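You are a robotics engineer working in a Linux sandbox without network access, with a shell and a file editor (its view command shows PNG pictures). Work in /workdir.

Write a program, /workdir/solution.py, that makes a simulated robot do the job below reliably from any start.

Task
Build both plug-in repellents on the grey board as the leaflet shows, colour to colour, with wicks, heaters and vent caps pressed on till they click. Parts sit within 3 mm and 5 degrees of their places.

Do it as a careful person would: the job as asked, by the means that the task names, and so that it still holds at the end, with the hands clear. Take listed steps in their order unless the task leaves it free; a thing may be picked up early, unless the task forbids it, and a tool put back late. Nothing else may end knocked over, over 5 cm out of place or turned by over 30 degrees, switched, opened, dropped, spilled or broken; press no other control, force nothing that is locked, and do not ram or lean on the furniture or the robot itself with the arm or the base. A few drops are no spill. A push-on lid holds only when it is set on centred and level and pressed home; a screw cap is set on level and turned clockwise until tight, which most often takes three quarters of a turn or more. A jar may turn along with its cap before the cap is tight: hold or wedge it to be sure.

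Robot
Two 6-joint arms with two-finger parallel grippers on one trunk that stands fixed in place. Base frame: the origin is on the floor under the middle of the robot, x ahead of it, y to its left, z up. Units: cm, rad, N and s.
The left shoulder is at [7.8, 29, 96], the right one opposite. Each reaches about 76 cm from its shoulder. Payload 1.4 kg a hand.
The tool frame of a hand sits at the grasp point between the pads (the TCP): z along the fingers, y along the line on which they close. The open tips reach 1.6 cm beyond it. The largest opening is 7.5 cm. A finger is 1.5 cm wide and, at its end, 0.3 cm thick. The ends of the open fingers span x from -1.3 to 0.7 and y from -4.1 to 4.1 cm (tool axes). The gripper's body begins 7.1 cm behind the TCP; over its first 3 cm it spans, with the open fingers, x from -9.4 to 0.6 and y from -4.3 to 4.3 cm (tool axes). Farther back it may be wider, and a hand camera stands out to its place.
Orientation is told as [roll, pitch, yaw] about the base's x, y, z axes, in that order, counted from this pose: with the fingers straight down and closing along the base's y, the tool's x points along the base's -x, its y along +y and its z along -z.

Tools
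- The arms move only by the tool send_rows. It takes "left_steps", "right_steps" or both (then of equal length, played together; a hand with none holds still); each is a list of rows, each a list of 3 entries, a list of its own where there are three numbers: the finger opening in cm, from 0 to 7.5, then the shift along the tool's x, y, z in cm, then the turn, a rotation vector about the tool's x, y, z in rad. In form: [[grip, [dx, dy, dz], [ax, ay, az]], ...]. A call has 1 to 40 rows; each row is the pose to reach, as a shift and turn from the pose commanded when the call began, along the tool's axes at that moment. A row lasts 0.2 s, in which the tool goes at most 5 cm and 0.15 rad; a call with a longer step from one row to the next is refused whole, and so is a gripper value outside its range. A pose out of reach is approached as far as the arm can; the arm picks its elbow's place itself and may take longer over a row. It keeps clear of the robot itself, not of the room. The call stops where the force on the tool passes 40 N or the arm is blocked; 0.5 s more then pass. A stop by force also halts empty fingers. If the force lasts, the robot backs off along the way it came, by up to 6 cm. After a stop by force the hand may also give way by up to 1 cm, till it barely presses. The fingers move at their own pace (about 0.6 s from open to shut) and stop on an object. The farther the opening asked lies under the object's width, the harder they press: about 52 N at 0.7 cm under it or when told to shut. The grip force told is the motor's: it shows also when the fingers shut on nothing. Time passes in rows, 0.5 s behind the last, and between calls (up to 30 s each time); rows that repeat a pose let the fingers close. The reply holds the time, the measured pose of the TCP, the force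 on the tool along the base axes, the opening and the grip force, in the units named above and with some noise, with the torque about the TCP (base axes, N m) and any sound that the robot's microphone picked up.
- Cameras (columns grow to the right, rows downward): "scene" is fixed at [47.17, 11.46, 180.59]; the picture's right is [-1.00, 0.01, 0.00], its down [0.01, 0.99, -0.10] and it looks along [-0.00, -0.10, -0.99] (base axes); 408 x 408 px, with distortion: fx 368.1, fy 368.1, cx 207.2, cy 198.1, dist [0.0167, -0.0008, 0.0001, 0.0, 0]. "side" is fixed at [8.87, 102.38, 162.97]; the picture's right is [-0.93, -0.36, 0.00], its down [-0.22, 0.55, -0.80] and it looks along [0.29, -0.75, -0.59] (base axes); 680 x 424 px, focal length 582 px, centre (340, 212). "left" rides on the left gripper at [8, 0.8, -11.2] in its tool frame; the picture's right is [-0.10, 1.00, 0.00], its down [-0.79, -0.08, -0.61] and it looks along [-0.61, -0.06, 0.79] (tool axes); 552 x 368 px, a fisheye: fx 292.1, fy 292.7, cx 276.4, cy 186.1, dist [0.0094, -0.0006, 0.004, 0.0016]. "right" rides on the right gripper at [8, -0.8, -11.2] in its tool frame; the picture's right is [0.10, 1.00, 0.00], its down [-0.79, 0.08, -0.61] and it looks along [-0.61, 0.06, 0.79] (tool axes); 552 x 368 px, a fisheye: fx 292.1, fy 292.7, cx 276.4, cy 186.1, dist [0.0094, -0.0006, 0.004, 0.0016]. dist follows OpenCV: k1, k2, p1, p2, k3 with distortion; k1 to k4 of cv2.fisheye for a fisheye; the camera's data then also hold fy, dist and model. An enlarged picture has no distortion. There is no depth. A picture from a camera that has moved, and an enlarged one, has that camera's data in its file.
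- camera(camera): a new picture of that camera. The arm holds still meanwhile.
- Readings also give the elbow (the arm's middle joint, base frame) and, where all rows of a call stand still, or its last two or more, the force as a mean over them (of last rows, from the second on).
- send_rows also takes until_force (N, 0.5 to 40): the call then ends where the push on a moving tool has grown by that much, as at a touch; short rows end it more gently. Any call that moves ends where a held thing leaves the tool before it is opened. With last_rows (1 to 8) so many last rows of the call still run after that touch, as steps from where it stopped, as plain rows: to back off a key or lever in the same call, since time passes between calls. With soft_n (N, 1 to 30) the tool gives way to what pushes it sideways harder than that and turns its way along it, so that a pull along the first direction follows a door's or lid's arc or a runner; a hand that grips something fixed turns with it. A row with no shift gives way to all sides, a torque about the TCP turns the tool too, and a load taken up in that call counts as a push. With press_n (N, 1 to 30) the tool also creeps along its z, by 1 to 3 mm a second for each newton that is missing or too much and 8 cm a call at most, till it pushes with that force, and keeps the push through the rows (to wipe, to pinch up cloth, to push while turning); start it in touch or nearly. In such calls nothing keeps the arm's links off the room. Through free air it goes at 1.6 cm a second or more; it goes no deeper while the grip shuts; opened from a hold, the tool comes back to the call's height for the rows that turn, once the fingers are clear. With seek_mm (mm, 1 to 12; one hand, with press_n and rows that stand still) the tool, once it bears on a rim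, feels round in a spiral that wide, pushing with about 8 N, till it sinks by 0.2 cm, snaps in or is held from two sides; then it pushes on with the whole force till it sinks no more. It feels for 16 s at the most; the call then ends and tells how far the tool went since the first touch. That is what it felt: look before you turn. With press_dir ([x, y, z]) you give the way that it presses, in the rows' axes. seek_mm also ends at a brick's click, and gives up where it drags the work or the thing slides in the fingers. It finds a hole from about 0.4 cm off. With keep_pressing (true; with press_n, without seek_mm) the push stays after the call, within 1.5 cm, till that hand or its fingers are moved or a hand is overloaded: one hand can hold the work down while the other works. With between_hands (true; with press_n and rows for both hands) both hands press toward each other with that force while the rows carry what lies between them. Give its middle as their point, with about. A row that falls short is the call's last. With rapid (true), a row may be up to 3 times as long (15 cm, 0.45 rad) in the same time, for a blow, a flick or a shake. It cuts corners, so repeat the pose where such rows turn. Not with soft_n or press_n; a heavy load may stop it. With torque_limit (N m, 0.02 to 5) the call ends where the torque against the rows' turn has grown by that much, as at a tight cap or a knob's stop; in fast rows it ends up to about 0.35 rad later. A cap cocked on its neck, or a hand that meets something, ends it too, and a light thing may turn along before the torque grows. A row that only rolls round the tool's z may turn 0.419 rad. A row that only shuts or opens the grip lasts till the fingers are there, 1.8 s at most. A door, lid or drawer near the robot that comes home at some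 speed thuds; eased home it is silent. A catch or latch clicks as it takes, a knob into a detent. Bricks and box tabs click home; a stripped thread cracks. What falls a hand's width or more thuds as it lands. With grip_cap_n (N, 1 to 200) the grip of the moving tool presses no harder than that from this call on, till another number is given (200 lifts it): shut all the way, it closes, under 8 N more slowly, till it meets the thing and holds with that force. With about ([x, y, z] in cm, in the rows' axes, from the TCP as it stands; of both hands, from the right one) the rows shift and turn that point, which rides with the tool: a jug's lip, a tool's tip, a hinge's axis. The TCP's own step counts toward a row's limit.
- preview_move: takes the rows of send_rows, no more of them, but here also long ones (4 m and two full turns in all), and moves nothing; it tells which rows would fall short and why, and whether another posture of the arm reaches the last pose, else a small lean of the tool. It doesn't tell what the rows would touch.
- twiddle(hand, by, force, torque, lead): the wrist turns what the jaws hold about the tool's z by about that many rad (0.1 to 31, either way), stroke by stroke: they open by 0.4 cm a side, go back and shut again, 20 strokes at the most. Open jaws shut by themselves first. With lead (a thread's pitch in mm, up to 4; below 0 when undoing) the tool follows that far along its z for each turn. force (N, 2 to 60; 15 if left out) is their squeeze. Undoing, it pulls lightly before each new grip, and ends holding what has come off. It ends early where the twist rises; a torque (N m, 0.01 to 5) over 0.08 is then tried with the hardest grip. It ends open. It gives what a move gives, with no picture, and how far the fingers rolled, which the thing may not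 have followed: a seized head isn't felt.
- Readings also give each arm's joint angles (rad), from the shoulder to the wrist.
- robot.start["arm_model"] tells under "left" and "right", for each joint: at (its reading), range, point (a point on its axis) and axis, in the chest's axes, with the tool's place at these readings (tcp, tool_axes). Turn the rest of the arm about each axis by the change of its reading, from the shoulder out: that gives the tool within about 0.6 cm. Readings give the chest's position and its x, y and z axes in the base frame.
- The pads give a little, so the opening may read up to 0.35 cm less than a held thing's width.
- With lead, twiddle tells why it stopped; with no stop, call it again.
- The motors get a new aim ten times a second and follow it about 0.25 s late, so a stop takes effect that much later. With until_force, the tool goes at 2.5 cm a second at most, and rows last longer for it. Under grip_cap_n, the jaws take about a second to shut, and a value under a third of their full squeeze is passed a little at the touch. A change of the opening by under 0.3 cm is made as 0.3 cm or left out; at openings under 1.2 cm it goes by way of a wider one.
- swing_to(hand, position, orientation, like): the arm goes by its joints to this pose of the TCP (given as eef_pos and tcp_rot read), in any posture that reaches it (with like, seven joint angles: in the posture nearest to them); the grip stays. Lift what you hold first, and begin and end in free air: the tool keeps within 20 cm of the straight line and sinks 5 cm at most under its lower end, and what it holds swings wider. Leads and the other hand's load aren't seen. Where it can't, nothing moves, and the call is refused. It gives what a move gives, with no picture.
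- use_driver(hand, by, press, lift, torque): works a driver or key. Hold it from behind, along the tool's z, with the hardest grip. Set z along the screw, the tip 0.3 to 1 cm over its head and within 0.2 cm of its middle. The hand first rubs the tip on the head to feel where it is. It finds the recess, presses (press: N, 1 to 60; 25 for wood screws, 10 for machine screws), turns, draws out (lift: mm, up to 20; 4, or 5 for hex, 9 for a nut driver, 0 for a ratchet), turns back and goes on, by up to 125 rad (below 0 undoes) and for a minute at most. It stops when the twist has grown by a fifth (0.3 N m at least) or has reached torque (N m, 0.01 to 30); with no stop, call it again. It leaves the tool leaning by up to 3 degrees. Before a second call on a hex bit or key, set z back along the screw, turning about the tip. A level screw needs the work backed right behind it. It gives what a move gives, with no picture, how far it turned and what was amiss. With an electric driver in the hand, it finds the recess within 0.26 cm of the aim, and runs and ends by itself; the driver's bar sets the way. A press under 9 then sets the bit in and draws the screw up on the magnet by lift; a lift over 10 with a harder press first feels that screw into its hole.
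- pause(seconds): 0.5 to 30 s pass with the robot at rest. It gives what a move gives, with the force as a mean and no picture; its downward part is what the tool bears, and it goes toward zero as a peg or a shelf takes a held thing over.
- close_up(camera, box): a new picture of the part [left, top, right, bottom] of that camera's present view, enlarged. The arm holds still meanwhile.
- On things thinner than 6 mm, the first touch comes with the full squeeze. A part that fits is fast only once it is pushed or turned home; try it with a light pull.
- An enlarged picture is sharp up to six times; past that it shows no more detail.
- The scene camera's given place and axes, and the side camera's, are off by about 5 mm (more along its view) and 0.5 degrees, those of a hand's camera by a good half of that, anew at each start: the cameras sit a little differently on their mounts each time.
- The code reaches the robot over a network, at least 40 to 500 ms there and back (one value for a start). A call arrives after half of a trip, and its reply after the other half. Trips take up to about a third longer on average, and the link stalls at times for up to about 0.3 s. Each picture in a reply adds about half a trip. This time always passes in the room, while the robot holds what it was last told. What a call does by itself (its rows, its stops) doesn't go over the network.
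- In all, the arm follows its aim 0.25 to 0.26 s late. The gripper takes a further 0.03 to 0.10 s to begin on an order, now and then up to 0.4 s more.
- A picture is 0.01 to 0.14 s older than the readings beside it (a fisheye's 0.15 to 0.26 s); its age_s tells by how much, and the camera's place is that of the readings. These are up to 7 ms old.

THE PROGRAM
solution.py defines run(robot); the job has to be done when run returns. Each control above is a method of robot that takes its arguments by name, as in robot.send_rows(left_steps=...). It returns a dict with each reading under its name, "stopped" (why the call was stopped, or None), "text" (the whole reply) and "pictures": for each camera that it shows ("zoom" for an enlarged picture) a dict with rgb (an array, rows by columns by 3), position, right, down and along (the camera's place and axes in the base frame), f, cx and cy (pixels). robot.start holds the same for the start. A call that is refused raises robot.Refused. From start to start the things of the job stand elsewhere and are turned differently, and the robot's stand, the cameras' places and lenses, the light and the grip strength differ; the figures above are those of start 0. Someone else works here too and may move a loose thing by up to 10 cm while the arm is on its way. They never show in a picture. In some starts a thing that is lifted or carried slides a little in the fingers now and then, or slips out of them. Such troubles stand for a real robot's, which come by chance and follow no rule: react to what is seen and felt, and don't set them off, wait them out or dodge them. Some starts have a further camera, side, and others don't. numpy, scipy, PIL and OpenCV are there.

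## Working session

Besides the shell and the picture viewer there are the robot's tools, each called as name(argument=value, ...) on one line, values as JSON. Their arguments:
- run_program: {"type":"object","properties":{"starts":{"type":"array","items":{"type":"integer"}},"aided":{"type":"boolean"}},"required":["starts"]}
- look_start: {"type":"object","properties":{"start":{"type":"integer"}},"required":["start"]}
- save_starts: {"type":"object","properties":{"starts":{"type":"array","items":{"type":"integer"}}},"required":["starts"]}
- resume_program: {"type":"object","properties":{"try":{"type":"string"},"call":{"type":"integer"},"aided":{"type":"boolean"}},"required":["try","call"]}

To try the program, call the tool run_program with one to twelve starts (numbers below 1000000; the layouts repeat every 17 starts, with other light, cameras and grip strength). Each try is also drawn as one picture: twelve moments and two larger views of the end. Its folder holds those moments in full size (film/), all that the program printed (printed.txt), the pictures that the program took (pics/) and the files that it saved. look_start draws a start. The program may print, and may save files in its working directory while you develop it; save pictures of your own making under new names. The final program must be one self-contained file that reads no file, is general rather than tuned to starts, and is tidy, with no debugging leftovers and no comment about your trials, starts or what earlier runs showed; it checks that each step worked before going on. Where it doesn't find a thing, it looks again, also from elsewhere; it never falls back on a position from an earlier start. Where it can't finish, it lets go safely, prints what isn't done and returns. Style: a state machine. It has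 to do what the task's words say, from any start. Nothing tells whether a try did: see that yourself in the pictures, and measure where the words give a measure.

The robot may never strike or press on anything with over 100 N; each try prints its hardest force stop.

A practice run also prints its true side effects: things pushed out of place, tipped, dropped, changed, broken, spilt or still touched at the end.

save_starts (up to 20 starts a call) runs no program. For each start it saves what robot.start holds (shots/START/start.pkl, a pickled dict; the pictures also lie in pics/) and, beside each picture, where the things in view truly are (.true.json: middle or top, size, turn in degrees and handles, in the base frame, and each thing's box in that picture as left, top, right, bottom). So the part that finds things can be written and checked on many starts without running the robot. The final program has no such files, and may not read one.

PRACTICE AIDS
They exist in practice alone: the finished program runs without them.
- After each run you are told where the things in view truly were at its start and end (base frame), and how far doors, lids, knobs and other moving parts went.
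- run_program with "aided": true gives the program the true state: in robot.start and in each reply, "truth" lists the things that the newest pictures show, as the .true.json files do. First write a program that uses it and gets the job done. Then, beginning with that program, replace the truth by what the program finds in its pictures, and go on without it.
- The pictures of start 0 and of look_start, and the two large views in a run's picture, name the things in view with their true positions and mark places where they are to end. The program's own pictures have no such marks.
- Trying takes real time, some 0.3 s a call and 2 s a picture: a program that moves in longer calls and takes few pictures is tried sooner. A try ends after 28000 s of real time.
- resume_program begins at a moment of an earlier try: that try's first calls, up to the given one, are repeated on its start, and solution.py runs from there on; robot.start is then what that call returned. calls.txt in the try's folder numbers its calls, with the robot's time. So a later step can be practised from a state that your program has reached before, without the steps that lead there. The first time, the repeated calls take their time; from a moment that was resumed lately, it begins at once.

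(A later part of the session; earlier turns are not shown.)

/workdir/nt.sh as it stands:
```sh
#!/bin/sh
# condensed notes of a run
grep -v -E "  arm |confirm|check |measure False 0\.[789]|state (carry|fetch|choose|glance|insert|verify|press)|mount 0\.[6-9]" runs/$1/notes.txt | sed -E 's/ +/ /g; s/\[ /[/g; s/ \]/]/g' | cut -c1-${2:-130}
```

run_program(starts=[42,26,27,30])

```text
start 42: the program ran to its end; ended at 245 s after 139 calls; force stops 0; side effects: none; picture: runs/021_start42/film.png
truly, at the start (base frame, cm): repellent board middle [47.7, 7.9, 77.2], turned 132.0 degrees; refill bottle middle [61.7, 20.9, 76.7], turned 22.0 degrees; refill bottle middle [47.0, -27.1, 76.7], turned 153.0 degrees; wick plug middle [58.6, 31.3, 75.1], turned 7.0 degrees; orange heater middle [74.5, 22.8, 79.7], turned -137.0 degrees; orange vent cap middle [75.5, 43.5, 74.8], turned 86.0 degrees; wick plug middle [64.6, 12.7, 75.1], turned -161.0 degrees; blue heater middle [43.6, -7.9, 79.7], turned -133.0 degrees; blue vent cap middle [29.4, 5.0, 74.8], turned 145.0 degrees; parts block middle [41.3, -5.7, 76.3], turned -133.0 degrees; pink gift box lid flap middle [10.0, -31.5, 74.1], turned to 0.0 degrees (shut 90.0, open 0.0); leaflet middle [70.1, -6.9, 87.3], turned -135.0 degrees; pink gift box right lid wing middle [11.2, -44.8, 74.1], turned to 0.0 degrees (shut 90.0, open 0.0)
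truly, at the end (base frame, cm): repellent board middle [47.7, 7.9, 77.2], turned 132.0 degrees; refill bottle middle [52.9, 5.1, 77.9], turned 67.0 degrees; refill bottle middle [45.4, 13.3, 77.9], turned -149.0 degrees; wick plug middle [52.9, 5.1, 79.4], turned 66.0 degrees; orange heater middle [74.5, 22.8, 79.7], turned -137.0 degrees; orange vent cap middle [75.5, 43.5, 74.8], turned 86.0 degrees; wick plug middle [65.2, 5.1, 75.0], turned -109.0 degrees; blue heater middle [43.6, -7.9, 79.7], turned -133.0 degrees; blue vent cap middle [29.4, 5.0, 74.8], turned 145.0 degrees; leaflet middle [11.4, -65.1, 87.3], turned -135.0 degrees; pink gift box right back ear middle [5.1, -52.3, 74.1], turned to 0.0 degrees (shut 90.0, open 0.0); pink gift box right lid wing middle [11.2, -44.8, 74.1], turned to 0.0 degrees (shut 90.0, open 0.0); pink gift box right side middle [-1.8, -59.2, 74.1], turned to 0.0 degrees (shut 90.0, open 0.0); pink gift box back wall middle [-2.8, -44.3, 74.1], turned to -0.0 degrees (shut 90.0, open 0.0); pink gift box lid middle [3.7, -37.7, 74.1], turned to 0.0 degrees (shut 90.0, open 0.0); pink gift box middle [-9.8, -51.2, 74.1], turned -45.0 degrees
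truly, parts that move: pink gift box lid flap turns from 90 (shut) to 0 (open) degrees: 0 at the start, 0 to 0 on the way, 0 at the end; pink gift box right lid wing turns from 90 (shut) to 0 (open) degrees: 0 at the start, 0 to 0 on the way, 0 at the end; pink gift box front wall turns from 90 (shut) to 0 (open) degrees: -0 at the start, -0 to -0 on the way, -0 at the end; pink gift box left side turns from 90 (shut) to 0 (open) degrees: 0 at the start, 0 to 0 on the way, 0 at the end; pink gift box right back ear turns from 90 (shut) to 0 (open) degrees: 0 at the start, 0 to 0 on the way, 0 at the end; pink gift box right side turns from 90 (shut) to 0 (open) degrees: 0 at the start, 0 to 0 on the way, 0 at the end; pink gift box back wall turns from 90 (shut) to 0 (open) degrees: -0 at the start, -0 to -0 on the way, -0 at the end; pink gift box lid turns from 90 (shut) to 0 (open) degrees: 0 at the start, 0 to 0 on the way, 0 at the end
Trouble: the bottle is not where it was
Trouble: the fingers missed the wick
Trouble: the fingers missed the wick
Trouble: the fingers missed the wick
Trouble: the wick is out of reach
Trouble: the wick is out of reach
Trouble: the wick is out of reach
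Trouble: the wick is out of reach
Trouble: the wick is out of reach
Not done: blue wick, orange heater, blue heater, orange cap, blue cap

start 26: the program ran to its end; ended at 425 s after 248 calls; force stops 0; side effects: none; picture: runs/021_start26/film.png
truly, at the start (base frame, cm): repellent board middle [47.6, 0.5, 77.2], turned -79.0 degrees; refill bottle middle [32.4, 30.7, 76.7], turned 143.0 degrees; refill bottle middle [71.8, -27.9, 76.7], turned -148.0 degrees; wick plug middle [60.3, 30.2, 75.1], turned -111.0 degrees; orange heater middle [49.5, 24.1, 79.7], turned -75.0 degrees; orange vent cap middle [51.8, 38.8, 74.8], turned -121.0 degrees; wick plug middle [46.1, -37.7, 75.1], turned 163.0 degrees; blue heater middle [46.1, -20.8, 79.7], turned -114.0 degrees; blue vent cap middle [34.4, -7.5, 74.8], turned 54.0 degrees; parts block middle [43.2, -19.5, 76.3], turned -114.0 degrees; parts block middle [46.4, 23.2, 76.3], turned -75.0 degrees; leaflet middle [69.0, -2.1, 87.3], turned -92.0 degrees
truly, at the end (base frame, cm): repellent board middle [47.6, 0.5, 77.2], turned -79.0 degrees; refill bottle middle [44.6, 5.5, 77.9], turned 95.0 degrees; refill bottle middle [46.8, -5.2, 77.9], turned -158.0 degrees; wick plug middle [46.8, -5.2, 79.4], turned 102.0 degrees; orange heater middle [46.8, 6.0, 81.4], turned -80.0 degrees; orange vent cap middle [44.6, 5.6, 84.3], turned -173.0 degrees; wick plug middle [44.6, 5.5, 79.4], turned -154.0 degrees; blue heater middle [48.9, -4.9, 81.4], turned -79.0 degrees; blue vent cap middle [46.7, -5.3, 84.3], turned 13.0 degrees
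truly, parts that move: pink gift box lid flap turns from 90 (shut) to 0 (open) degrees: 0 at the start, 0 to 0 on the way, 0 at the end; pink gift box right lid wing turns from 90 (shut) to 0 (open) degrees: 0 at the start, 0 to 0 on the way, 0 at the end; pink gift box lid turns from 90 (shut) to 0 (open) degrees: 0 at the start, 0 to 0 on the way, 0 at the end; pink gift box left lid wing turns from 90 (shut) to 0 (open) degrees: 0 at the start, 0 to 0 on the way, 0 at the end; pink gift box back wall turns from 90 (shut) to 0 (open) degrees: -0 at the start, -0 to -0 on the way, -0 at the end; pink gift box right back ear turns from 90 (shut) to 0 (open) degrees: 0 at the start, 0 to 0 on the way, 0 at the end; pink gift box left back ear turns from 90 (shut) to 0 (open) degrees: 0 at the start, 0 to 0 on the way, 0 at the end
Trouble: the heater is not where it was
Both repellents are built.

start 27: the program ran to its end; ended at 284 s after 155 calls; force stops 0; side effects: none; picture: runs/021_start27/film.png
truly, at the start (base frame, cm): repellent board middle [51.3, 12.4, 77.2], turned -16.0 degrees; refill bottle middle [56.5, 28.1, 76.7], turned 113.0 degrees; refill bottle middle [42.9, -30.4, 76.7], turned -34.0 degrees; wick plug middle [63.2, 34.5, 75.1], turned -173.0 degrees; orange heater middle [71.2, 19.5, 79.7], turned -142.0 degrees; orange vent cap middle [76.3, 30.8, 74.8], turned 162.0 degrees; wick plug middle [33.8, -19.4, 75.1], turned 98.0 degrees; blue heater middle [39.6, -6.1, 79.7], turned -119.0 degrees; blue vent cap middle [22.1, -10.8, 74.8], turned 58.0 degrees; parts block middle [36.8, -4.5, 76.3], turned -119.0 degrees; pink gift box lid flap middle [10.0, -31.5, 74.1], turned to 0.0 degrees (shut 90.0,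 open 0.0); leaflet middle [68.2, -8.7, 87.3], turned -136.0 degrees; pink gift box right lid wing middle [11.2, -44.8, 74.1], turned to 0.0 degrees (shut 90.0, open 0.0)
truly, at the end (base frame, cm): repellent board middle [51.3, 12.4, 77.2], turned -16.0 degrees; refill bottle middle [45.5, 12.0, 77.9], turned 12.0 degrees; refill bottle middle [56.1, 9.1, 77.9], turned 40.0 degrees; wick plug middle [63.2, 34.5, 75.1], turned -173.0 degrees; orange heater middle [71.2, 19.5, 79.7], turned -142.0 degrees; orange vent cap middle [76.3, 30.8, 74.8], turned 162.0 degrees; wick plug middle [17.5, -13.3, 75.2], turned 45.0 degrees; blue heater middle [39.6, -6.1, 79.7], turned -119.0 degrees; blue vent cap middle [22.1, -10.8, 74.8], turned 58.0 degrees; leaflet middle [11.4, -65.1, 87.3], turned -135.0 degrees; pink gift box right back ear middle [5.1, -52.3, 74.1], turned to 0.0 degrees (shut 90.0, open 0.0); pink gift box right lid wing middle [11.2, -44.8, 74.1], turned to 0.0 degrees (shut 90.0, open 0.0); pink gift box back wall middle [-2.8, -44.3, 74.1], turned to -0.0 degrees (shut 90.0, open 0.0); pink gift box right side middle [-1.8, -59.2, 74.1], turned to 0.0 degrees (shut 90.0, open 0.0); pink gift box lid middle [3.7, -37.7, 74.1], turned to 0.0 degrees (shut 90.0, open 0.0); pink gift box middle [-9.8, -51.2, 74.1], turned -45.0 degrees
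truly, parts that move: pink gift box lid flap turns from 90 (shut) to 0 (open) degrees: 0 at the start, 0 to 0 on the way, 0 at the end; pink gift box right lid wing turns from 90 (shut) to 0 (open) degrees: 0 at the start, 0 to 0 on the way, 0 at the end; pink gift box right side turns from 90 (shut) to 0 (open) degrees: 0 at the start, 0 to 0 on the way, 0 at the end; pink gift box lid turns from 90 (shut) to 0 (open) degrees: 0 at the start, 0 to 0 on the way, 0 at the end; pink gift box right back ear turns from 90 (shut) to 0 (open) degrees: 0 at the start, 0 to 0 on the way, 0 at the end; pink gift box back wall turns from 90 (shut) to 0 (open) degrees: -0 at the start, -0 to -0 on the way, -0 at the end
Trouble: the board is not where it was
Trouble: the wick slipped in the fingers
Trouble: the fingers don't get down to the wick
Trouble: the fingers don't get down to the wick
Trouble: the fingers don't get down to the wick
Trouble: the fingers don't get down to the wick
Trouble: the fingers don't get down to the wick
Trouble: the fingers don't get down to the wick
Not done: orange wick, blue wick, orange heater, blue heater, orange cap, blue cap

start 30: the program ran to its end; ended at 153 s after 67 calls; force stops 2, the hardest at 40 N; side effects: none; picture: runs/021_start30/film.png
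truly, at the start (base frame, cm): repellent board middle [53.9, 5.1, 77.2], turned -137.0 degrees; refill bottle middle [47.0, 20.3, 76.7], turned -162.0 degrees; refill bottle middle [44.4, -26.5, 76.7], turned -156.0 degrees; wick plug middle [42.3, 8.4, 75.1], turned 21.0 degrees; orange heater middle [69.8, 20.2, 79.7], turned -144.0 degrees; orange vent cap middle [80.5, 33.4, 74.8], turned 148.0 degrees; wick plug middle [32.5, -14.0, 75.1], turned 19.0 degrees; blue heater middle [44.0, -7.2, 79.7], turned -135.0 degrees; blue vent cap middle [29.8, -3.7, 74.8], turned 153.0 degrees; parts block middle [41.7, -4.9, 76.3], turned -135.0 degrees; pink gift box lid flap middle [10.0, -31.5, 74.1], turned to 0.0 degrees (shut 90.0, open 0.0); leaflet middle [69.8, -6.2, 87.3], turned -133.0 degrees
truly, at the end (base frame, cm): repellent board middle [53.9, 5.1, 77.2], turned -137.0 degrees; refill bottle middle [56.5, 10.2, 77.9], turned 156.0 degrees; refill bottle middle [44.4, -26.5, 76.7], turned -156.0 degrees; wick plug middle [42.3, 8.4, 75.1], turned 21.0 degrees; orange heater middle [69.8, 20.2, 79.7], turned -144.0 degrees; orange vent cap middle [80.5, 33.4, 74.8], turned 148.0 degrees; wick plug middle [32.5, -14.0, 75.1], turned 19.0 degrees; blue heater middle [44.0, -7.2, 79.7], turned -135.0 degrees; blue vent cap middle [29.8, -3.7, 74.8], turned 153.0 degrees; leaflet middle [11.4, -65.1, 87.3], turned -135.0 degrees; pink gift box right back ear middle [5.1, -52.3, 74.1], turned to 0.0 degrees (shut 90.0, open 0.0); pink gift box right lid wing middle [11.2, -44.8, 74.1], turned to 0.0 degrees (shut 90.0, open 0.0); pink gift box right side middle [-1.8, -59.2, 74.1], turned to 0.0 degrees (shut 90.0, open 0.0); pink gift box back wall middle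 [-2.9, -44.3, 74.1], turned to -0.0 degrees (shut 90.0, open 0.0); pink gift box lid middle [3.7, -37.7, 74.1], turned to 0.0 degrees (shut 90.0, open 0.0); pink gift box middle [-9.8, -51.2, 74.1], turned -45.0 degrees
truly, parts that move: pink gift box lid flap turns from 90 (shut) to 0 (open) degrees: 0 at the start, 0 to 0 on the way, 0 at the end; pink gift box right lid wing turns from 90 (shut) to 0 (open) degrees: 0 at the start, 0 to 0 on the way, 0 at the end; pink gift box lid turns from 90 (shut) to 0 (open) degrees: 0 at the start, 0 to 0 on the way, 0 at the end; pink gift box front wall turns from 90 (shut) to 0 (open) degrees: -0 at the start, -0 to -0 on the way, -0 at the end; pink gift box left side turns from 90 (shut) to 0 (open) degrees: 0 at the start, 0 to 0 on the way, 0 at the end; pink gift box inner wall turns from 90 (shut) to 0 (open) degrees: 0 at the start, 0 to 0 on the way, 0 at the end; pink gift box right back ear turns from 90 (shut) to 0 (open) degrees: 0 at the start, 0 to 0 on the way, 0 at the end; pink gift box right side turns from 90 (shut) to 0 (open) degrees: 0 at the start, 0 to 0 on the way, 0 at the end
Trouble: the right arm was stopped on its way: stopped in row 22 (right hand): the force on the tool passed its limit at 40 N (the readings are from after the stop); the commanded pose is now the measured one
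Trouble: the right arm was stopped on its way: stopped in row 22 (right hand): the arm was blocked; the commanded pose is now the measured one
Trouble: the right arm was stopped on its way: stopped in row 22 (right hand): the arm was blocked; the commanded pose is now the measured one
Trouble: the right arm was stopped on its way: stopped in row 21 (right hand): the force on the tool passed its limit at 40 N (the readings are from after the stop); the commanded pose is now the measured one
Trouble: the right arm was stopped on its way: stopped in row 22 (right hand): the arm was blocked; the commanded pose is now the measured one
Trouble: the right arm was stopped on its way: stopped in row 22 (right hand): the arm was blocked; the commanded pose is now the measured one
Trouble: the right arm was stopped on its way: stopped in row 22 (right hand): the arm was blocked; the commanded pose is now the measured one
Trouble: the right arm was stopped on its way: stopped in row 22 (right hand): the arm was blocked; the commanded pose is now the measured one
Not done: blue bottle, orange wick, blue wick, orange heater, blue heater, orange cap, blue cap
```

```bash
cd /workdir && ./nt.sh 021_start30 200 | head -70
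```

```text
[0 0s 0] state survey
[14 9s 124] choose ('bottle', 'orange') [47.53 20.78 76.7] [0.5, 3.9, 0.3, 1.2] ('left', 3.5, True)
[16 30s 164] mount 0.34 [0. 0. 0.]
[17 30s 168] sight bottle [0.86] [-0.72 -0.73 0.34] [-1.84 -1.77 -0.04]
[19 31s 176] mount 0.38 [-0.19 0.01 0.19]
[20 31s 180] sight bottle [0.79] [0.24 -0.16 -0.04] [0.02 -0.46 -0.03]
[22 35s 194] down None [0.14 0.07 -0.05] [0.5 -0.5 1.]
[23 36s 204] gripped 3.43 26.2 [-0.1 0.07 0.15]
[26 41s 241] sight board [0.91] [-0.06 -0.35 -0.12] [-0.38 2.01 0.73]
[26 41s 241] held [-0.01 0. 0.21] [0.1 0.67 -0.13]
[26 41s 241] align [-0.28 -0.1 6.82] 0.29
[28 44s 267] sight board [0.89] [0.01 -0.03 0.08] [-0.04 -0.09 0.2]
[28 44s 267] held [0.01 0. 0.] [0.04 0.55 -0.06]
[28 44s 267] align [0.08 -0.16 1.91] 0.18
[29 46s 284] lowered False [0. -0.03 -0.] [-1.3 0.9 4.5]
[32 48s 301] mount 0.45 [-0.17 0.03 0.12]
[33 48s 305] sight board [0.81] [0.01 0.08 0.2] [-0.15 0.02 0.11]
[33 48s 305] seated [0.01 -0.06 0.15] [0.03 -0.36 0.] 0.1
[34 48s 311] choose ('bottle', 'blue') [45.14 -25.71 76.7] [1.2] ('right', 3.5, True)
[36 61s 364] TROUBLE the right arm was stopped on its way: stopped in row 22 (right hand): the force on the tool passed its limit at 40 N (the readings are from after the stop); the commanded pose is 
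[36 61s 364] state recover
[37 62s 370] state survey
[39 67s 396] choose ('bottle', 'blue') [45.14 -25.71 76.7] [1.2] ('right', 3.5, True)
[40 73s 423] TROUBLE the right arm was stopped on its way: stopped in row 22 (right hand): the arm was blocked; the commanded pose is now the measured one
[40 73s 423] state recover
[41 74s 431] state survey
[43 79s 457] choose ('bottle', 'blue') [45.14 -25.71 76.7] [1.2] ('right', 3.5, True)
[44 85s 489] TROUBLE the right arm was stopped on its way: stopped in row 22 (right hand): the arm was blocked; the commanded pose is now the measured one
[44 85s 489] state recover
[45 87s 498] state survey
[47 92s 527] choose ('bottle', 'blue') [45.14 -25.71 76.7] [1.2] ('right', 3.5, True)
[48 98s 557] TROUBLE the right arm was stopped on its way: stopped in row 21 (right hand): the force on the tool passed its limit at 40 N (the readings are from after the stop); the commanded pose is 
[48 98s 557] state recover
[49 99s 563] state survey
[51 104s 590] choose ('bottle', 'blue') [45.14 -25.71 76.7] [1.2] ('right', 3.5, True)
[52 110s 618] TROUBLE the right arm was stopped on its way: stopped in row 22 (right hand): the arm was blocked; the commanded pose is now the measured one
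[52 110s 618] state recover
[53 111s 626] state survey
[55 116s 652] choose ('bottle', 'blue') [45.14 -25.71 76.7] [1.2] ('right', 3.5, True)
[56 122s 678] TROUBLE the right arm was stopped on its way: stopped in row 22 (right hand): the arm was blocked; the commanded pose is now the measured one
[56 122s 678] state recover
[57 123s 684] state survey
[59 128s 708] choose ('bottle', 'blue') [45.14 -25.71 76.7] [1.2] ('right', 3.5, True)
[60 134s 736] TROUBLE the right arm was stopped on its way: stopped in row 22 (right hand): the arm was blocked; the commanded pose is now the measured one
[60 134s 736] state recover
[61 136s 743] state survey
[63 141s 768] choose ('bottle', 'blue') [45.14 -25.71 76.7] [1.2] ('right', 3.5, True)
[64 147s 796] TROUBLE the right arm was stopped on its way: stopped in row 22 (right hand): the arm was blocked; the commanded pose is now the measured one
[64 147s 796] state recover
[65 148s 801] state survey
[67 153s 827] state finish
```

View /workdir/runs/021_start30/film.png

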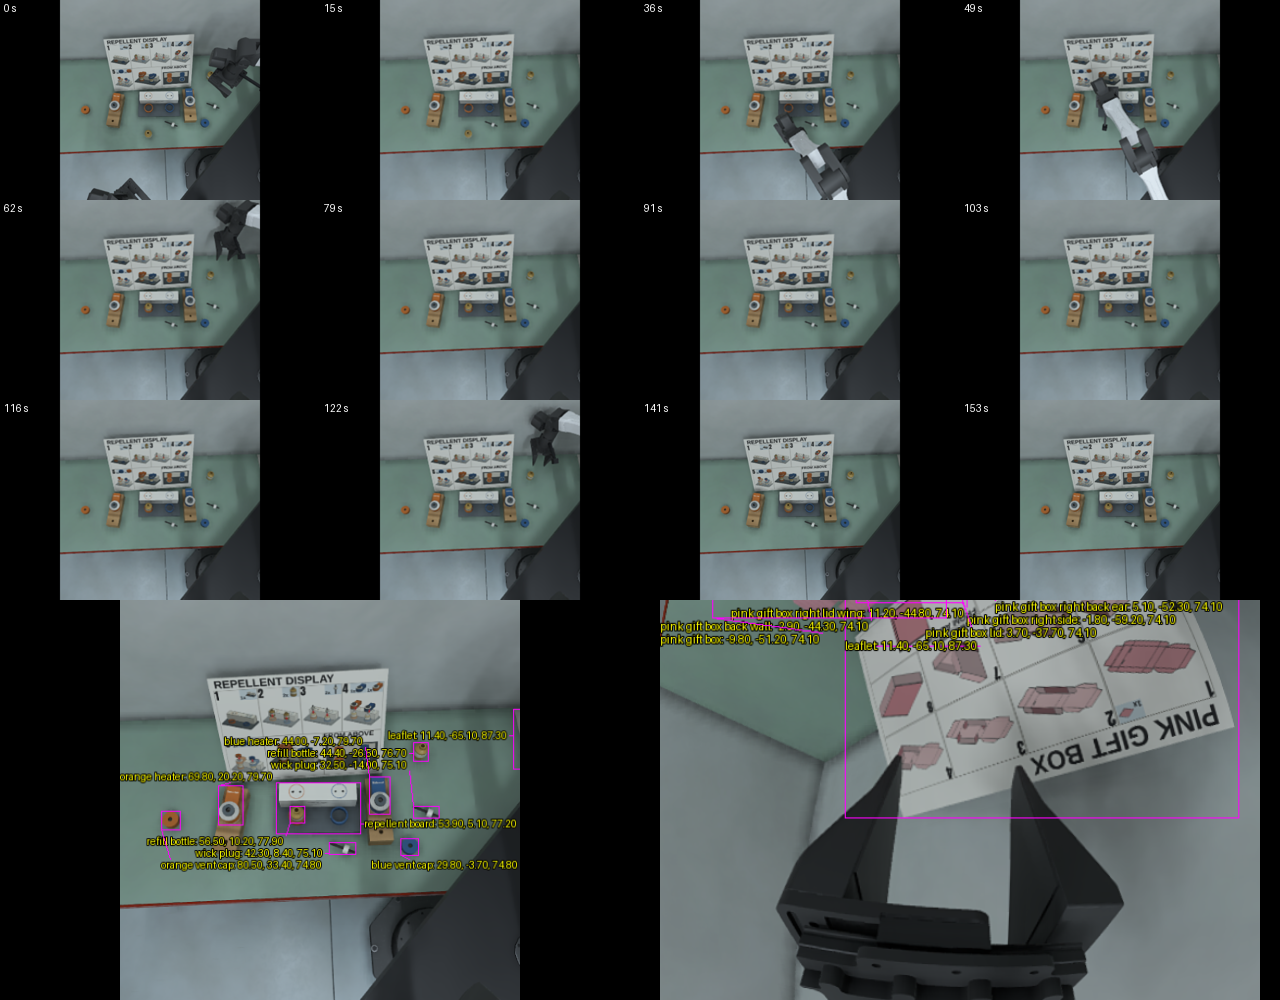

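```bash
cd /workdir && cat src/g_arm.py src/h_room.py
```

```text
# ---------------------------------------------------------------- the cameras and the arms

GRIP_FORCE = 30


class Trouble(Exception):
    """A step did not work out; the job looks at the table anew."""


def tucked(heading):
    return np.array([heading, -0.38, 1.66, 1.35, 0.0, 0.0])


def square_box(pixels, lens, least):
    """The smallest square about the pixels that lies in the camera's picture."""
    size = np.array(np.shape(lens["rgb"])[1::-1])
    low, high = np.clip(pixels.min(0), 0, size), np.clip(pixels.max(0), 0, size)
    side = min(max(*(high - low), least), *size)
    corner = np.clip((low + high - side) / 2, 0, size - side)
    return [int(value) for value in (*corner, *(corner + side))]


def around(point, radius):
    return point + radius * np.r_[np.eye(3), -np.eye(3)]


class FixedCamera:
    def __init__(self, robot, name):
        self.robot, self.name, self.lens = robot, name, robot.start["pictures"][name]

    def overview(self):
        picture = dict(self.robot.camera(camera=self.name)["pictures"][self.name])
        if np.any(picture.get("dist", 0)):
            matrix = np.array([[picture["f"], 0, picture["cx"]], [0, picture["f"], picture["cy"]], [0, 0, 1.0]])
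            picture["rgb"] = cv2.undistort(np.ascontiguousarray(picture["rgb"]), matrix, np.array(picture["dist"], float))
        return View(picture)

    def look(self, points):
        """An enlarged picture that takes in these points."""
        box = square_box(View(self.lens).project(points), self.lens, 60)
        return View(self.robot.close_up(camera=self.name, box=box)["pictures"]["zoom"])


class Arm(Limb):
    """Each call asks for the step from the pose as read to the wanted one, which takes out the joints' sag."""

    def __init__(self, robot, hand):
        super().__init__(hand)
        self.robot, self.lens = robot, robot.start["pictures"][hand]
        self.reply, self.read = robot.start, tool_pose(robot.start, hand)
        self.given_mount = self.mount = inv(self.read) @ View(self.lens).camera
        self.gap, self.mount_share, self.parked, self.clicked = 7.5, 0.35, False, False
        self.part = self.grip = None

    @property
    def tool(self):
        return self.as_true(self.read)

    @property
    def opening(self):
        return self.reply[self.hand + "_finger_gap"]

    @property
    def force(self):
        return np.array(self.reply.get(self.hand + "_mean force", self.reply[self.hand + "_wrist_force"]))

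    @property
    def fingers(self):
        return fingers_shape(round(self.opening, 2)), self.tool

    def believe(self, tool):
        self.shift, self.twist = tool[:3, 3] - self.read[:3, 3], tool[:3, :3] @ self.read[:3, :3].T
        self.take_along()

    def take_along(self):
        if self.part:
            self.part.pose = self.tool @ inv(self.grip.tool)

    # ------------------------------------------------------------ moving

    def step(self, steps, **options):
        """One call through steps in the tool's frame. Gives why it stopped early, if it did."""
        rows = [[float(self.gap), step[:3, 3].tolist(), turn_of(step).tolist()] for step in steps]
        before, self.reply = self.opening, self.robot.send_rows(**{self.hand + "_steps": rows}, **options)
        self.read = tool_pose(self.reply, self.hand)
        self.take_along()
        heard = str(self.reply.get("heard"))
        self.clicked = (self.clicked or "snap" in heard or "click" in heard) and "pop" not in heard
        if self.part and self.opening < before - 0.4:
            raise Trouble(f"the {self.part.kind.name} slipped in the fingers")
        return self.reply["stopped"]

    def send(self, tools, **options):
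        return self.step(inv(self.read) @ self.as_read(tools), **options)

    def line(self, *stops, pace=1.5, **options):
        """Straight moves from pose to pose, at pace cm a row."""
        tools = [self.tool]
        for end in stops:
            start = tools[-1]
            count = int(max(distance_between(start, end) / pace, angle_between(start, end) / 0.07)) + 1
            tools += [between(start, end, (row + 1) / count) for row in range(count)]
        return self.send(tools[1:41], **options)

    def settle(self, tool, tolerance, tries=3):
        """Moves till the readings agree with the pose."""
        for _ in range(tries):
            if distance_between(tool, self.tool) < tolerance and angle_between(tool, self.tool) < 0.015:
                break
            self.line(tool)

    def follow(self, corners):
        reads = way_through(self.hand, corners)
        for first in range(0, len(reads) - 1, 39):
            if self.step(inv(self.read) @ reads[first:first + 40]):
                raise Trouble(f"the {self.hand} arm was stopped on its way: {self.reply['stopped']}")
        if distance_between(self.read, reads[-1]) > 4 or angle_between(self.read, reads[-1]) > 0.2:
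            raise Trouble(f"the {self.hand} arm fell short")

    def way(self, things, start, end):
        load = apply(inv(self.grip.tool), self.part.kind.cloud) if self.part else None
        corners = plan_way([thing for thing in things if thing is not self.part], self, start, end,
                           max(self.gap, self.opening), load)
        if corners is None:
            raise Trouble(f"the {self.hand} arm has no clear way")
        return corners

    def travel(self, things, tool):
        """Goes to a pose by a clear way. From the parking place it swings round tucked in, over what isn't surveyed."""
        here, end = self.joints(self.tool)[0], self.joints(tool)[0]
        corners = [here, *self.way(things, tucked(end[0]), end)] if self.parked else self.way(things, here, end)
        self.parked = False
        self.follow(corners)

    def park(self, things):
        """Tucks the arm in and swings it out to the side, clear of the table and of the cameras' view."""
        if not self.parked:
            here = self.joints(self.tool)[0]
            self.follow(self.way(things, here, tucked(here[0])) + [tucked(OUTWARD[self.hand] * np.pi / 2)])
            self.parked = True

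    def swing(self, heading):
        """Turns the tucked arm, high over everything, with the fingers wide open."""
        self.gap, self.parked = 7.5, False
        self.follow([self.joints(self.tool)[0], tucked(heading)])

    def touch(self, force, tools):
        """Goes through the poses while creeping down to bear on something with this force."""
        return self.send(tools, press_n=force, press_dir=(-self.read[2, :3]).tolist())

    def push(self, point, forces):
        """Pushes straight down with a point of the tool, harder and harder till something clicks, and eases off."""
        total = np.eye(4)
        for force in forces:
            if self.clicked:
                break
            step = yielding(self.hand, self.read, apply(self.read, point), self.force - Z * force)
            if self.step([between(np.eye(4), step, part) for part in (0.25, 0.5, 0.75, 1, 1, 1)]):
                return
            note("push", force, self.force, self.tool[:3, 3], self.clicked)  # DEV
            total = total @ step
        if forces:
            self.step([between(np.eye(4), inv(total), part) for part in (0.25, 0.5, 0.75, 1)])

    # ------------------------------------------------------------ gripping

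    def set_gap(self, gap, **options):
        self.gap = gap
        self.send([self.tool], **options)

    def grasp(self, part, grip):
        self.set_gap(0.0, grip_cap_n=GRIP_FORCE)
        note("gripped", self.opening, self.reply[self.hand + "_grip_force"], (inv(part.pose @ grip.tool) @ self.tool)[:3, 3])  # DEV
        part.handled = True
        if not -0.5 < self.opening - grip.width < 0.3:
            self.let_go(grip.gap)
            raise Trouble(f"the fingers missed the {part.kind.name}")
        self.part, self.grip = part, grip

    def let_go(self, gap):
        self.part = None
        for _ in range(3):
            self.set_gap(gap)
            if self.opening > gap - 0.6:
                return
        raise Trouble(f"the {self.hand} hand does not open")

    # ------------------------------------------------------------ seeing

    def zoom(self, pixels, least):
        picture = self.robot.close_up(camera=self.hand, box=square_box(pixels, self.lens, least))["pictures"]["zoom"]
        self.read = View(picture).camera @ inv(self.given_mount)
        self.take_along()
        return View(picture, self.tool @ self.mount)

    def overview(self):
        return self.zoom(np.array([[self.lens["cx"], self.lens["cy"]]]), np.inf)

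    def look(self, points):
        """An enlarged picture of the hand's camera that takes in these points."""
        local = apply(inv(self.tool @ self.mount), points)
        angle = np.arctan2(np.hypot(local[:, 0], local[:, 1]), local[:, 2])
        return self.zoom(unit(local[:, :2]) * angle[:, None] * self.lens["f"] + [self.lens["cx"], self.lens["cy"]], 100)

    def calibrate(self):
        """Finds where the camera truly sits, from the open fingers in its picture."""
        ends = [(x, y * (self.opening / 2 + 1.5), z) for y in (-1, 1) for x, z in ((1, 3), (-2, -2))]
        view = self.look(apply(self.tool, ends))
        shape, tool = self.fingers
        start = slide(view, shape, tool, (), 0.8, 0.08)[1]
        share, seen = refine(view, shape, start, (), tool, springs(0.3, 0.006), (0.4, 0.25, 0.15, 0.08, 0.05))
        if share > self.mount_share:
            self.mount, self.mount_share = inv(seen) @ view.camera, share
        note("mount", round(share, 2), (self.mount - self.given_mount)[:3, 3])  # DEV


# ---------------------------------------------------------------- what stands where

LEAST_SCORE = {"board": 0.45, "leaflet": 0.45, "block": 0.5, "heater": 0.45, "cap": 0.5, "bottle": 0.42, "wick": 0.6}
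STOCK = [(BOARD, 1), (LEAFLET, 1), (BLOCK, 2), *[(kind, 1) for kind in (*HEATER.values(), *CAP.values())],
         (BOTTLE, 2), (WICK, 2)]


def rests_on(upper, lower):
    return upper.middle[2] > lower.middle[2] + 1 and lower.distance(upper.points).min() < 0.5


def both_ways(kind, frame):
    """The pose, and for a turned part that lies on its side also the pose end for end."""
    return [frame] + ([turned_about(frame, kind.middle, np.pi)] if kind.turned and abs(frame[2, 2]) < 0.5 else [])


class Room:
    """The model of the table and what is on it."""

    def __init__(self, robot):
        self.things, self.spots, self.mounted = [Thing(ROBOT, np.eye(4))], np.zeros((0, 2)), {}
        self.cameras = [FixedCamera(robot, name) for name in ("scene", "side") if name in robot.start["pictures"]]

    def all(self, kind):
        return [thing for thing in self.things if thing.kind is kind]

    def without(self, *left_out):
        return [thing for thing in self.things if thing not in left_out]

    @property
    def board(self):
        return self.all(BOARD)[0]

    def mount(self, part, frame):
        """Notes that a part sits on the board, and so goes wherever that goes."""
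        part.pose, self.mounted[part] = frame, inv(self.board.pose) @ frame

    def loose(self, *left_out):
        return [thing for thing in self.without(*left_out, *self.mounted) if thing.kind not in (ROBOT, LEAFLET)]

    def missing(self):
        return [kind for kind, count in STOCK if len(self.all(kind)) < count]

    def confirm(self, camera, paints, kind, frame, known):
        """Looks closely at a likely pose. Gives the true pose, or None if no such thing is there."""
        if kind is not LEAFLET:
            paints = Paints(camera.look(around(apply(frame, kind.middle), kind.radius + 3.5)), paints.table)
        score, frame = max((paints.polish(kind, start, 2.5, known) for start in both_ways(kind, frame)), key=lambda row: row[0])
        grain = max(kind.radius / 14, 0.3)
        share, frame = refine(paints.view, kind.shape, frame, [thing.body for thing in known], frame,
                              springs((grain, grain, 0.01), (0.001, 0.001, 0.1)), grain * np.array([1.5, 1, 0.6, 0.4]))
        note("confirm", kind.name, round(score, 2), round(share, 2), apply(frame, kind.middle))  # DEV
        return frame if score > LEAST_SCORE[kind.name] and share > 0.25 else None

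    def candidates(self, paints, kind):
        """Lists of (score, pose) for a kind of thing, from its likeliest ways to rest to the less likely ones."""
        if kind.name == "heater":
            yield sorted((paints.polish(kind, block.pose @ spin(Z * angle) @ HEATER_ON_BLOCK, 2, self.things)
                          for block in self.all(BLOCK) for angle in (0, np.pi)), key=lambda row: -row[0])
        yield paints.search(kind, kind.rests[:1], self.things)
        if kind.rests[1:]:
            yield paints.search(kind, kind.rests[1:], self.things)

    def find(self, camera, paints, kind, count):
        """Searches an overview till count things of the kind are known."""
        for found in self.candidates(paints, kind):
            for score, frame in found[:count + 2]:
                vacant = all(thing.distance(apply(frame, kind.cloud)).min() > -1.2 for thing in self.all(kind))
                if score > 0.8 * LEAST_SCORE[kind.name] and vacant:
                    frame = self.confirm(camera, paints, kind, frame, self.things)
                    self.things += [Thing(kind, frame)] if frame is not None else []
                if len(self.all(kind)) == count:
                    return

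    def search(self, camera, paints):
        for kind, count in STOCK:
            if len(self.all(kind)) < count:
                self.find(camera, paints, kind, count)
            if kind is BOARD and self.all(BOARD):
                for part, frame in self.mounted.items():
                    part.pose = self.board.pose @ frame

    def check(self, camera, paints, thing):
        """Follows a known thing that may have shifted a little, and forgets it if it is gone."""
        others = self.without(thing, *[other for other in self.loose() if other.handled and rests_on(other, thing)])
        score, frame = paints.polish(thing.kind, thing.pose, 2.5, others)
        moved = np.linalg.norm(apply(frame, thing.kind.cloud) - thing.points, axis=1).max() > 0.7 + 0.05 * thing.kind.radius
        if score < 0.8 * LEAST_SCORE[thing.kind.name]:
            frame = None
        elif moved or thing.handled:
            frame = self.confirm(camera, paints, thing.kind, frame, others)
        else:
            frame = thing.pose
        note("check", thing.kind.name, round(score, 2), "gone" if frame is None else (frame - thing.pose)[:3, 3])  # DEV
        if frame is None:
            self.things.remove(thing)
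        else:
            thing.pose, thing.handled = frame, False

    def survey(self, held):
        """Brings the model up to date from the fixed cameras."""
        for camera in self.cameras:
            paints = Paints(camera.overview())
            if camera is self.cameras[0]:
                for thing in self.loose(*held):
                    self.check(camera, paints, thing)
                spots = grid(*[np.arange(low, high, 2.5) for low, high in WORK_AREA.T]).reshape(-1, 2)
                self.spots = spots[paints.bare(spots, 5.5)]
            self.search(camera, paints)
            if not self.missing():
                break

    def is_disturbed(self):
        """Whether bare table shows where a loose thing should be."""
        places = np.array([thing.middle[:2] for thing in self.loose()])
        return Paints(self.cameras[0].overview()).bare(places, 1.5).any()

    def is_on_table(self, point):
        return len(self.spots) > 10 and (ConvexHull(self.spots).equations @ [*point[:2], 1]).max() < 1.0

    def free_spots(self, part):
        """Some places, well apart, to set the part down on: roomy, in easy reach and not far from it."""
        points = on_table(self.spots)
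        room = np.min([thing.distance(points + Z * height) for thing in self.without(part) for height in (0.5, 6.0)], axis=0)
        reach = np.min([np.linalg.norm(self.spots - base[:2], axis=1) for base in BASE.values()], axis=0)
        worth = np.minimum(room, 13) - 0.25 * np.abs(reach - 42) - 0.08 * np.linalg.norm(points - part.middle, axis=1)
        worth -= np.maximum(np.linalg.norm(points - self.board.middle, axis=1) - 36, 0)
        spots = []
        for index in np.argsort(-worth):
            if room[index] > part.kind.radius + 1.5 and all(np.linalg.norm(self.spots[index] - spot) > 6 for spot in spots):
                spots.append(self.spots[index])
        return spots[:10]

    def rests(self, part):
        """Poses, with their costs, in which the part can wait for a new grip. A heater stands best on a block."""
        kind, yaws = part.kind, [spin(Z * angle) for angle in np.radians(np.arange(0, 360, 20))]
        is_heater = kind.name == "heater"
        rests = [(pose((*spot, TABLE_Z)) @ yaw @ rest, 1.0 * is_heater + 0.7 * index) for spot in self.free_spots(part)
                 for index, rest in enumerate(kind.rests[:2]) for yaw in (yaws[:1] if is_spinless(kind, rest) else yaws)]
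        for block, yaw, x, y in itertools.product(self.all(BLOCK) * is_heater, yaws, (-1, 1), (-6.5, -2, 2, 6.5)):
            heater = Thing(kind, block.pose @ pose((x, y, BLOCK_TOP)) @ yaw @ pose(-HEATER_WEIGHT))
            if (block.distance(apply(heater.pose, HEATER_PINS)).min() > 0.7
                    and clearances(self.without(part, block), heater.points, 2.0).min() > 1):
                rests.append((heater.pose, 0.0))
        return rests
```

```bash
cd /workdir && ls runs/021_start30 runs/021_start30/film | head -60; sed -n 30,45p runs/021_start30/calls.txt | cut -c1-300; grep -n "row 22" runs/021_start30/log.txt | head -3 | cut -c1-1500; cat h_dev.py
```

```text
runs/021_start30:
calls.txt
film
film.png
fit017_001_bottle.jpg
fit020_002_bottle.jpg
fit026_003_board.jpg
fit026_004_bottle.jpg
fit028_005_board.jpg
fit028_006_bottle.jpg
fit033_007_board.jpg
fit033_008_bottle.jpg
fits.pkl
log.txt
notes.txt
pics
printed.txt
snaps.pkl
solution.py

runs/021_start30/film:
00_0s.png
01_15s.png
02_36s.png
03_49s.png
04_62s.png
05_79s.png
06_91s.png
07_103s.png
08_116s.png
09_122s.png
10_141s.png
11_153s.png
30 46.9 s send_rows
31 48.2 s send_rows
32 48.3 s close_up
33 48.5 s close_up
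34 49.5 s camera
35 56.1 s send_rows
36 61.0 s send_rows
37 62.3 s send_rows
38 66.9 s send_rows
39 67.1 s camera
40 73.1 s send_rows
41 74.4 s send_rows
42 79.1 s send_rows
43 79.2 s camera
44 85.3 s send_rows
45 86.6 s send_rows
15:[36 61.0] r n23 g5.3 [36.01 39.07 10.97] [-0.05  0.82 -0.53] {} -> [ 42.97 -27.48  91.92] q[-0.09  0.54  0.    1.41  1.22  1.38  0.7 ] F[ 1.  -0.4 -0.3] gap 5.28 0.0 {'stopped': 'stopped in row 22 (right hand): the force on the tool passed its limit at 40 N (the readings are from after the stop); the commanded pose is now the measured one', 'stops so far': '1, the hardest at 40 N', 'stopped in row 22 (right hand)': 'the force on the tool passed its limit at 40 N (the readings are from after the stop); the commanded pose is now the measured one'}
18:[40 73.1] r n23 g5.3 [36.14 39.2  11.24] [-0.05  0.82 -0.53] {} -> [ 42.87 -27.6   92.01] q[-0.1   0.54  0.    1.41  1.22  1.38  0.69] F[ 0.1  0.6 -0.1] gap 5.28 0.0 {'stopped': 'stopped in row 22 (right hand): the arm was blocked; the commanded pose is now the measured one', 'the right forearm leant on something, up to 47 N': '', 'stops so far': '2, the hardest at 40 N', 'stopped in row 22 (right hand)': 'the arm was blocked; the commanded pose is now the measured one'}
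21:[44 85.3] r n23 g5.3 [36.11 38.79 11.11] [-0.04  0.82 -0.54] {} -> [ 42.94 -27.15  91.09] q[-0.09  0.57  0.    1.4   1.22  1.37  0.73] F[ 0.5  0.4 -0.3] gap 5.28 0.1 {'stopped': 'stopped in row 22 (right hand): the arm was blocked; the commanded pose is now the measured one', 'the right forearm leant on something, up to 54 N': '', 'stops so far': '3, the hardest at 40 N', 'stopped in row 22 (right hand)': 'the arm was blocked; the commanded pose is now the measured one'}


import pickle, time, os, io
np.set_printoptions(precision=2, suppress=True, linewidth=200)
T0 = time.time()
DEV = dict(n=0, calls=0, clock=0.0, fits=[], job=None, snaps={}, rec=None)
KINDS = [BOARD, BLOCK, LEAFLET, BOTTLE, WICK, ROBOT, *HEATER.values(), *CAP.values()]
class Pk(pickle.Pickler):
    def persistent_id(s, o):
        if isinstance(o, Rec): return 'robot'
        if DEV['rec'] and o is DEV['rec'].Refused: return 'refused'
        if isinstance(o, type) and globals().get(o.__name__) is o and o.__module__.startswith(('<', '__main')): return ('cls', o.__name__)
        if isinstance(o, Kind) and any(o is k for k in KINDS): return KINDS.index(o)
        if isinstance(o, dict) and 'rgb' in o and DEV['rec']:
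            for k, v in DEV['rec'].start['pictures'].items():
                if v is o: return ('pic', k)
class Upk(pickle.Unpickler):
    def persistent_load(s, i): return DEV['rec'] if i == 'robot' else DEV['rec'].Refused if i == 'refused' else (globals()[i[1]] if i[0] == 'cls' else dict(DEV['lens'][i[1]])) if isinstance(i, tuple) else KINDS[i]
    def find_class(s, m, n): return globals()[n] if n in globals() and m not in ('numpy', 'builtins', 'collections') and not m.startswith('numpy') else super().find_class(m, n)
def note(*a):
    line = f"[{DEV['calls']} {DEV['clock']:.0f}s {time.time() - T0:.0f}] " + " ".join(str(x) for x in a)
    open('notes.txt', 'a').write(line + "\n")
    if a[0] == 'state' and DEV['job'] is not None:
        b = io.BytesIO()
        try: Pk(b).dump(DEV['job']); DEV['snaps'][DEV['calls']] = (a[1], b.getvalue())
        except Exception as e: print('snap failed', e)
def keep(view, bodies, others, tag):
    im = np.ascontiguousarray(view.rgb.clip(0, 255).astype(np.uint8))
    DEV['n'] += 1; job = DEV['job']
    DEV['fits'].append(dict(n=DEV['n'], tag=tag, jpg=cv2.imencode('.png', im)[1], camera=view.camera.copy(), f=view.f, centre=view.centre, frame=bodies[0][1],
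        things=[(t.kind.name, t.kind.paints, t.pose.copy()) for t in job.room.things[1:]], tool=job.arm.tool, gap=job.arm.opening, part=job.room.things.index(job.part)-1 if job.part in job.room.things else None))
    for s, T in bodies:
        e = Edges(view, s, T, others)
        if not len(e): continue
        o, f = find_edges(view, e, 3)
        for p, oo, ff in zip(e.pixels, o, f):
            cv2.circle(im, tuple((p * 16).astype(int)), 16, (0, 255, 0) if (abs(oo) < 1.5 and ff > 0.3) else (255, 0, 0), -1, cv2.LINE_AA, 4)
    cv2.imwrite(f"fit{DEV['calls']:03d}_{DEV['n']:03d}_{tag}.jpg", im[..., ::-1])
class Rec:
    def __init__(s, r): s.r = r; s.start = r.start; s.Refused = r.Refused
    def __getattr__(s, n):
        def f(**k):
            o = getattr(s.r, n)(**k)
            DEV['calls'] += 1
            DEV['clock'] = o.get('clock', DEV['clock'])
            if n not in ('camera', 'close_up', 'preview_move'):
                for h in HANDS:
                    if h + '_steps' in k or n == 'pause':
                        rows = k.get(h + '_steps', [[0, [0] * 3, [0] * 3]])
                        extra = {a: b for a, b in o.items() if not a.startswith(('left_', 'right_', 'chest', 'left joints', 'right joints')) and a not in ('text', 'clock', 'pictures') and b is not None}
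                        open('log.txt', 'a').write(f"[{DEV['calls']} {DEV['clock']:.1f}] {h[0]} n{len(rows)} g{rows[-1][0]:.1f} {np.array(rows[-1][1])} {np.array(rows[-1][2])} { {a: np.round(b, 2).tolist() for a, b in k.items() if 'steps' not in a} } -> "
                            f"{np.array(o[h + '_eef_pos'])} q{np.array(o[h + '_joint angles'])} F{np.array(o.get(h + '_mean force', o[h + '_wrist_force']))} gap {o[h + '_finger_gap']} {o[h + '_grip_force']} {extra}\n")
            if o.get('heard'): note('  HEARD', o['heard'])
            return o
        return f
def restore(robot, folder, call):
    rec = DEV['rec'] = Rec(robot)
    data = pickle.load(open(f'/workdir/runs/{folder}/snaps.pkl', 'rb')); DEV['lens'] = data['lens']
    state, blob = data['snaps'][call]; DEV['calls'] = call
    DEV['job'] = Upk(io.BytesIO(blob)).load()
    return DEV['job'], state
def run(robot):
    try:
        if RESUME:
            job, state = restore(robot, *RESUME)
            if 'experiment' in globals(): experiment(job, state)
            else: job.run(getattr(job, state))
        else:
            DEV['rec'] = Rec(robot); DEV['lens'] = robot.start['pictures']
            job = DEV['job'] = Job(DEV['rec'])
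            job.run(job.survey)
    finally:
        pickle.dump(DEV['fits'], open('fits.pkl', 'wb')); pickle.dump(dict(snaps=DEV['snaps'], lens=DEV.get('lens')), open('snaps.pkl', 'wb'))
```

```bash
cd /workdir && cat src/a_base.py
```

```text
import collections
import contextlib
import copy
import functools
import itertools
import math

import cv2
import numpy as np
from scipy.spatial import ConvexHull
from scipy.spatial.transform import Rotation

X, Y, Z = np.eye(3)
HANDS = ("left", "right")


# ---------------------------------------------------------------- rigid poses

def turn(vector):
    return cv2.Rodrigues(np.asarray(vector, float))[0]


def turn_of(matrix):
    return Rotation.from_matrix(matrix[:3, :3]).as_rotvec()


def pose(position=(0, 0, 0), axes=None):
    out = np.eye(4)
    out[:3, 3] = position
    if axes is not None:
        out[:3, :3] = axes
    return out


def spin(vector):
    return pose(axes=turn(vector))


def inv(frame):
    return pose(-frame[:3, :3].T @ frame[:3, 3], frame[:3, :3].T)


def apply(frame, points):
    return np.asarray(points, float) @ frame[:3, :3].T + frame[:3, 3]


def placed(frames, points):
    return np.einsum("...ij,pj->...pi", frames[..., :3, :3], points) + frames[..., None, :3, 3]


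def unit(vector):
    vector = np.asarray(vector, float)
    return vector / np.maximum(np.linalg.norm(vector, axis=-1, keepdims=True), 1e-12)


def twisted(frames, shift, twist):
    """Poses moved by shift and turned in place by twist."""
    out = np.array(frames)
    out[..., :3, 3] += shift
    out[..., :3, :3] = twist @ out[..., :3, :3]
    return out


def shifted(frames, shift):
    return twisted(frames, shift, np.eye(3))


def angle_between(one, other):
    return np.linalg.norm(turn_of(one @ inv(other)))


def distance_between(one, other):
    return np.linalg.norm(one[:3, 3] - other[:3, 3])


def between(start, end, part):
    return twisted(start, part * (end - start)[:3, 3], turn(part * turn_of(end @ inv(start))))


def hand_axes(heading, tilt):
    """Tool axes with the fingers leaning from straight down towards the heading, away from the camera."""
    return turn(Z * heading) @ turn(-Y * tilt) @ np.diag([-1.0, 1.0, -1.0])


# ---------------------------------------------------------------- arm kinematics

BASE = {"left": np.array([6.0, 30.0, 96.0]), "right": np.array([6.0, -30.0, 96.0])}
OUTWARD = {"left": 1.0, "right": -1.0}
SHOULDER, UPPER, FORE, FORE_BEND, WRIST = 2.0, 26.4, 25.224, 0.2402, 7.38
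WRIST_IN_TOOL = np.array([-4.39, 0.0, -16.65])
LOW = np.array([-2.58, -1.535, 0.24, -1.535, -1.535, -2.059])
HIGH = np.array([2.58, 2.059, 3.054, 1.535, 1.535, 2.059])
STIFFNESS = np.array([200.0, 350.0, 230.0, 15.0, 15.0, 9.0])


def forward(hand, q):
    """Tool poses for one or many rows of joint angles: heading, shoulder, elbow, wrist pitch, wrist yaw, roll."""
    rows = np.atleast_2d(q)
    pitch = rows[:, 1:4].sum(1)
    axes = (Rotation.from_euler("ZYX", np.c_[rows[:, 0], pitch, rows[:, 4]])
            * Rotation.from_rotvec(rows[:, 5:] * Z)).as_matrix()
    tools = np.tile(np.eye(4), (len(rows), 1, 1))
    tools[:, :3, :3], tools[:, :3, 3] = axes, arm_points(hand, rows)[:, -1] - axes @ WRIST_IN_TOOL
    return tools.reshape(*np.shape(q)[:-1], 4, 4)


def arm_points(hand, q):
    """Two points along the forearm, the wrist's pitch joint and its yaw joint."""
    angles = np.stack([q[..., 1], q[..., 1] + q[..., 2] - FORE_BEND, q[..., 1:4].sum(-1)], -1)
    lengths = np.array([[UPPER, FORE * part, WRIST * end] for part, end in ((0.4, 0), (0.7, 0), (1, 0), (1, 1))]).T
    reach, rise = SHOULDER + np.sin(angles) @ lengths, np.cos(angles) @ lengths
    return BASE[hand] + np.stack([reach * np.cos(q[..., :1]), reach * np.sin(q[..., :1]), rise], -1)


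def bend_to(reach, rise):
    """The shoulder and elbow angles that put the wrist's pitch joint there."""
    bend = np.arccos(np.clip((reach ** 2 + rise ** 2 - UPPER ** 2 - FORE ** 2) / (2 * UPPER * FORE), -1, 1))
    return np.arctan2(reach, rise) - np.arctan2(FORE * np.sin(bend), UPPER + FORE * np.cos(bend)), bend + FORE_BEND


def inverse(hand, tools):
    """Joint angles for one or many tool poses, and how far (rad) they stay from the arm's limits."""
    axes = tools[..., :3, :3]
    wrist = tools[..., :3, 3] + axes @ WRIST_IN_TOOL - BASE[hand]
    heading = np.arctan2(wrist[..., 1], wrist[..., 0])
    cos, sin = np.cos(heading), np.sin(heading)
    ahead = cos[..., None] * axes[..., 0, :] + sin[..., None] * axes[..., 1, :]
    aside = -sin[..., None] * axes[..., 0, :] + cos[..., None] * axes[..., 1, :]
    pitch = np.mod(np.arctan2(ahead[..., 2], axes[..., 2, 2]) + 0.8, 2 * np.pi) - 0.8
    yaw = -np.arcsin(np.clip(aside[..., 2], -1, 1))
    roll = np.arctan2(aside[..., 0], aside[..., 1])
    reach = np.hypot(wrist[..., 0], wrist[..., 1]) - SHOULDER - WRIST * np.sin(pitch)
    rise = wrist[..., 2] - WRIST * np.cos(pitch)
    shoulder, elbow = bend_to(reach, rise)
    q = np.stack([heading, shoulder, elbow, pitch - shoulder - elbow, yaw, roll], -1)
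    room = np.minimum(q - LOW, HIGH - q)
    room[..., 2] = np.minimum((UPPER + FORE - np.hypot(reach, rise)) / 10.0, HIGH[2] - elbow)
    room[..., 4] -= 0.15
    return q, room.min(-1)


def yielding(hand, tool, point, force):
    """The step, in the tool's frame, by which a force (N) at a point of the tool bends the soft joints."""
    q = inverse(hand, tool)[0]
    here, local = forward(hand, q), apply(inv(tool), point)
    slopes = (placed(forward(hand, q + 1e-4 * np.eye(6)), local[None])[:, 0] - apply(here, local)) / 1e-2
    return inv(here) @ forward(hand, q + slopes @ force / STIFFNESS)


def tool_pose(reply, hand):
    axes = Rotation.from_euler("xyz", reply[hand + "_tcp_rot"]).as_matrix() @ np.diag([-1.0, 1.0, -1.0])
    return pose(reply[hand + "_eef_pos"], axes)


class Limb:
    """An arm's kinematics in the frame of the room's model; shift and twist tell how far its readings are off that."""

    def __init__(self, hand):
        self.hand, self.shift, self.twist = hand, np.zeros(3), np.eye(3)

    def as_read(self, tools):
        return twisted(tools, -self.shift, self.twist.T)

    def as_true(self, tools):
        return twisted(tools, self.shift, self.twist)

    def joints(self, tools):
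        return inverse(self.hand, self.as_read(tools))
```

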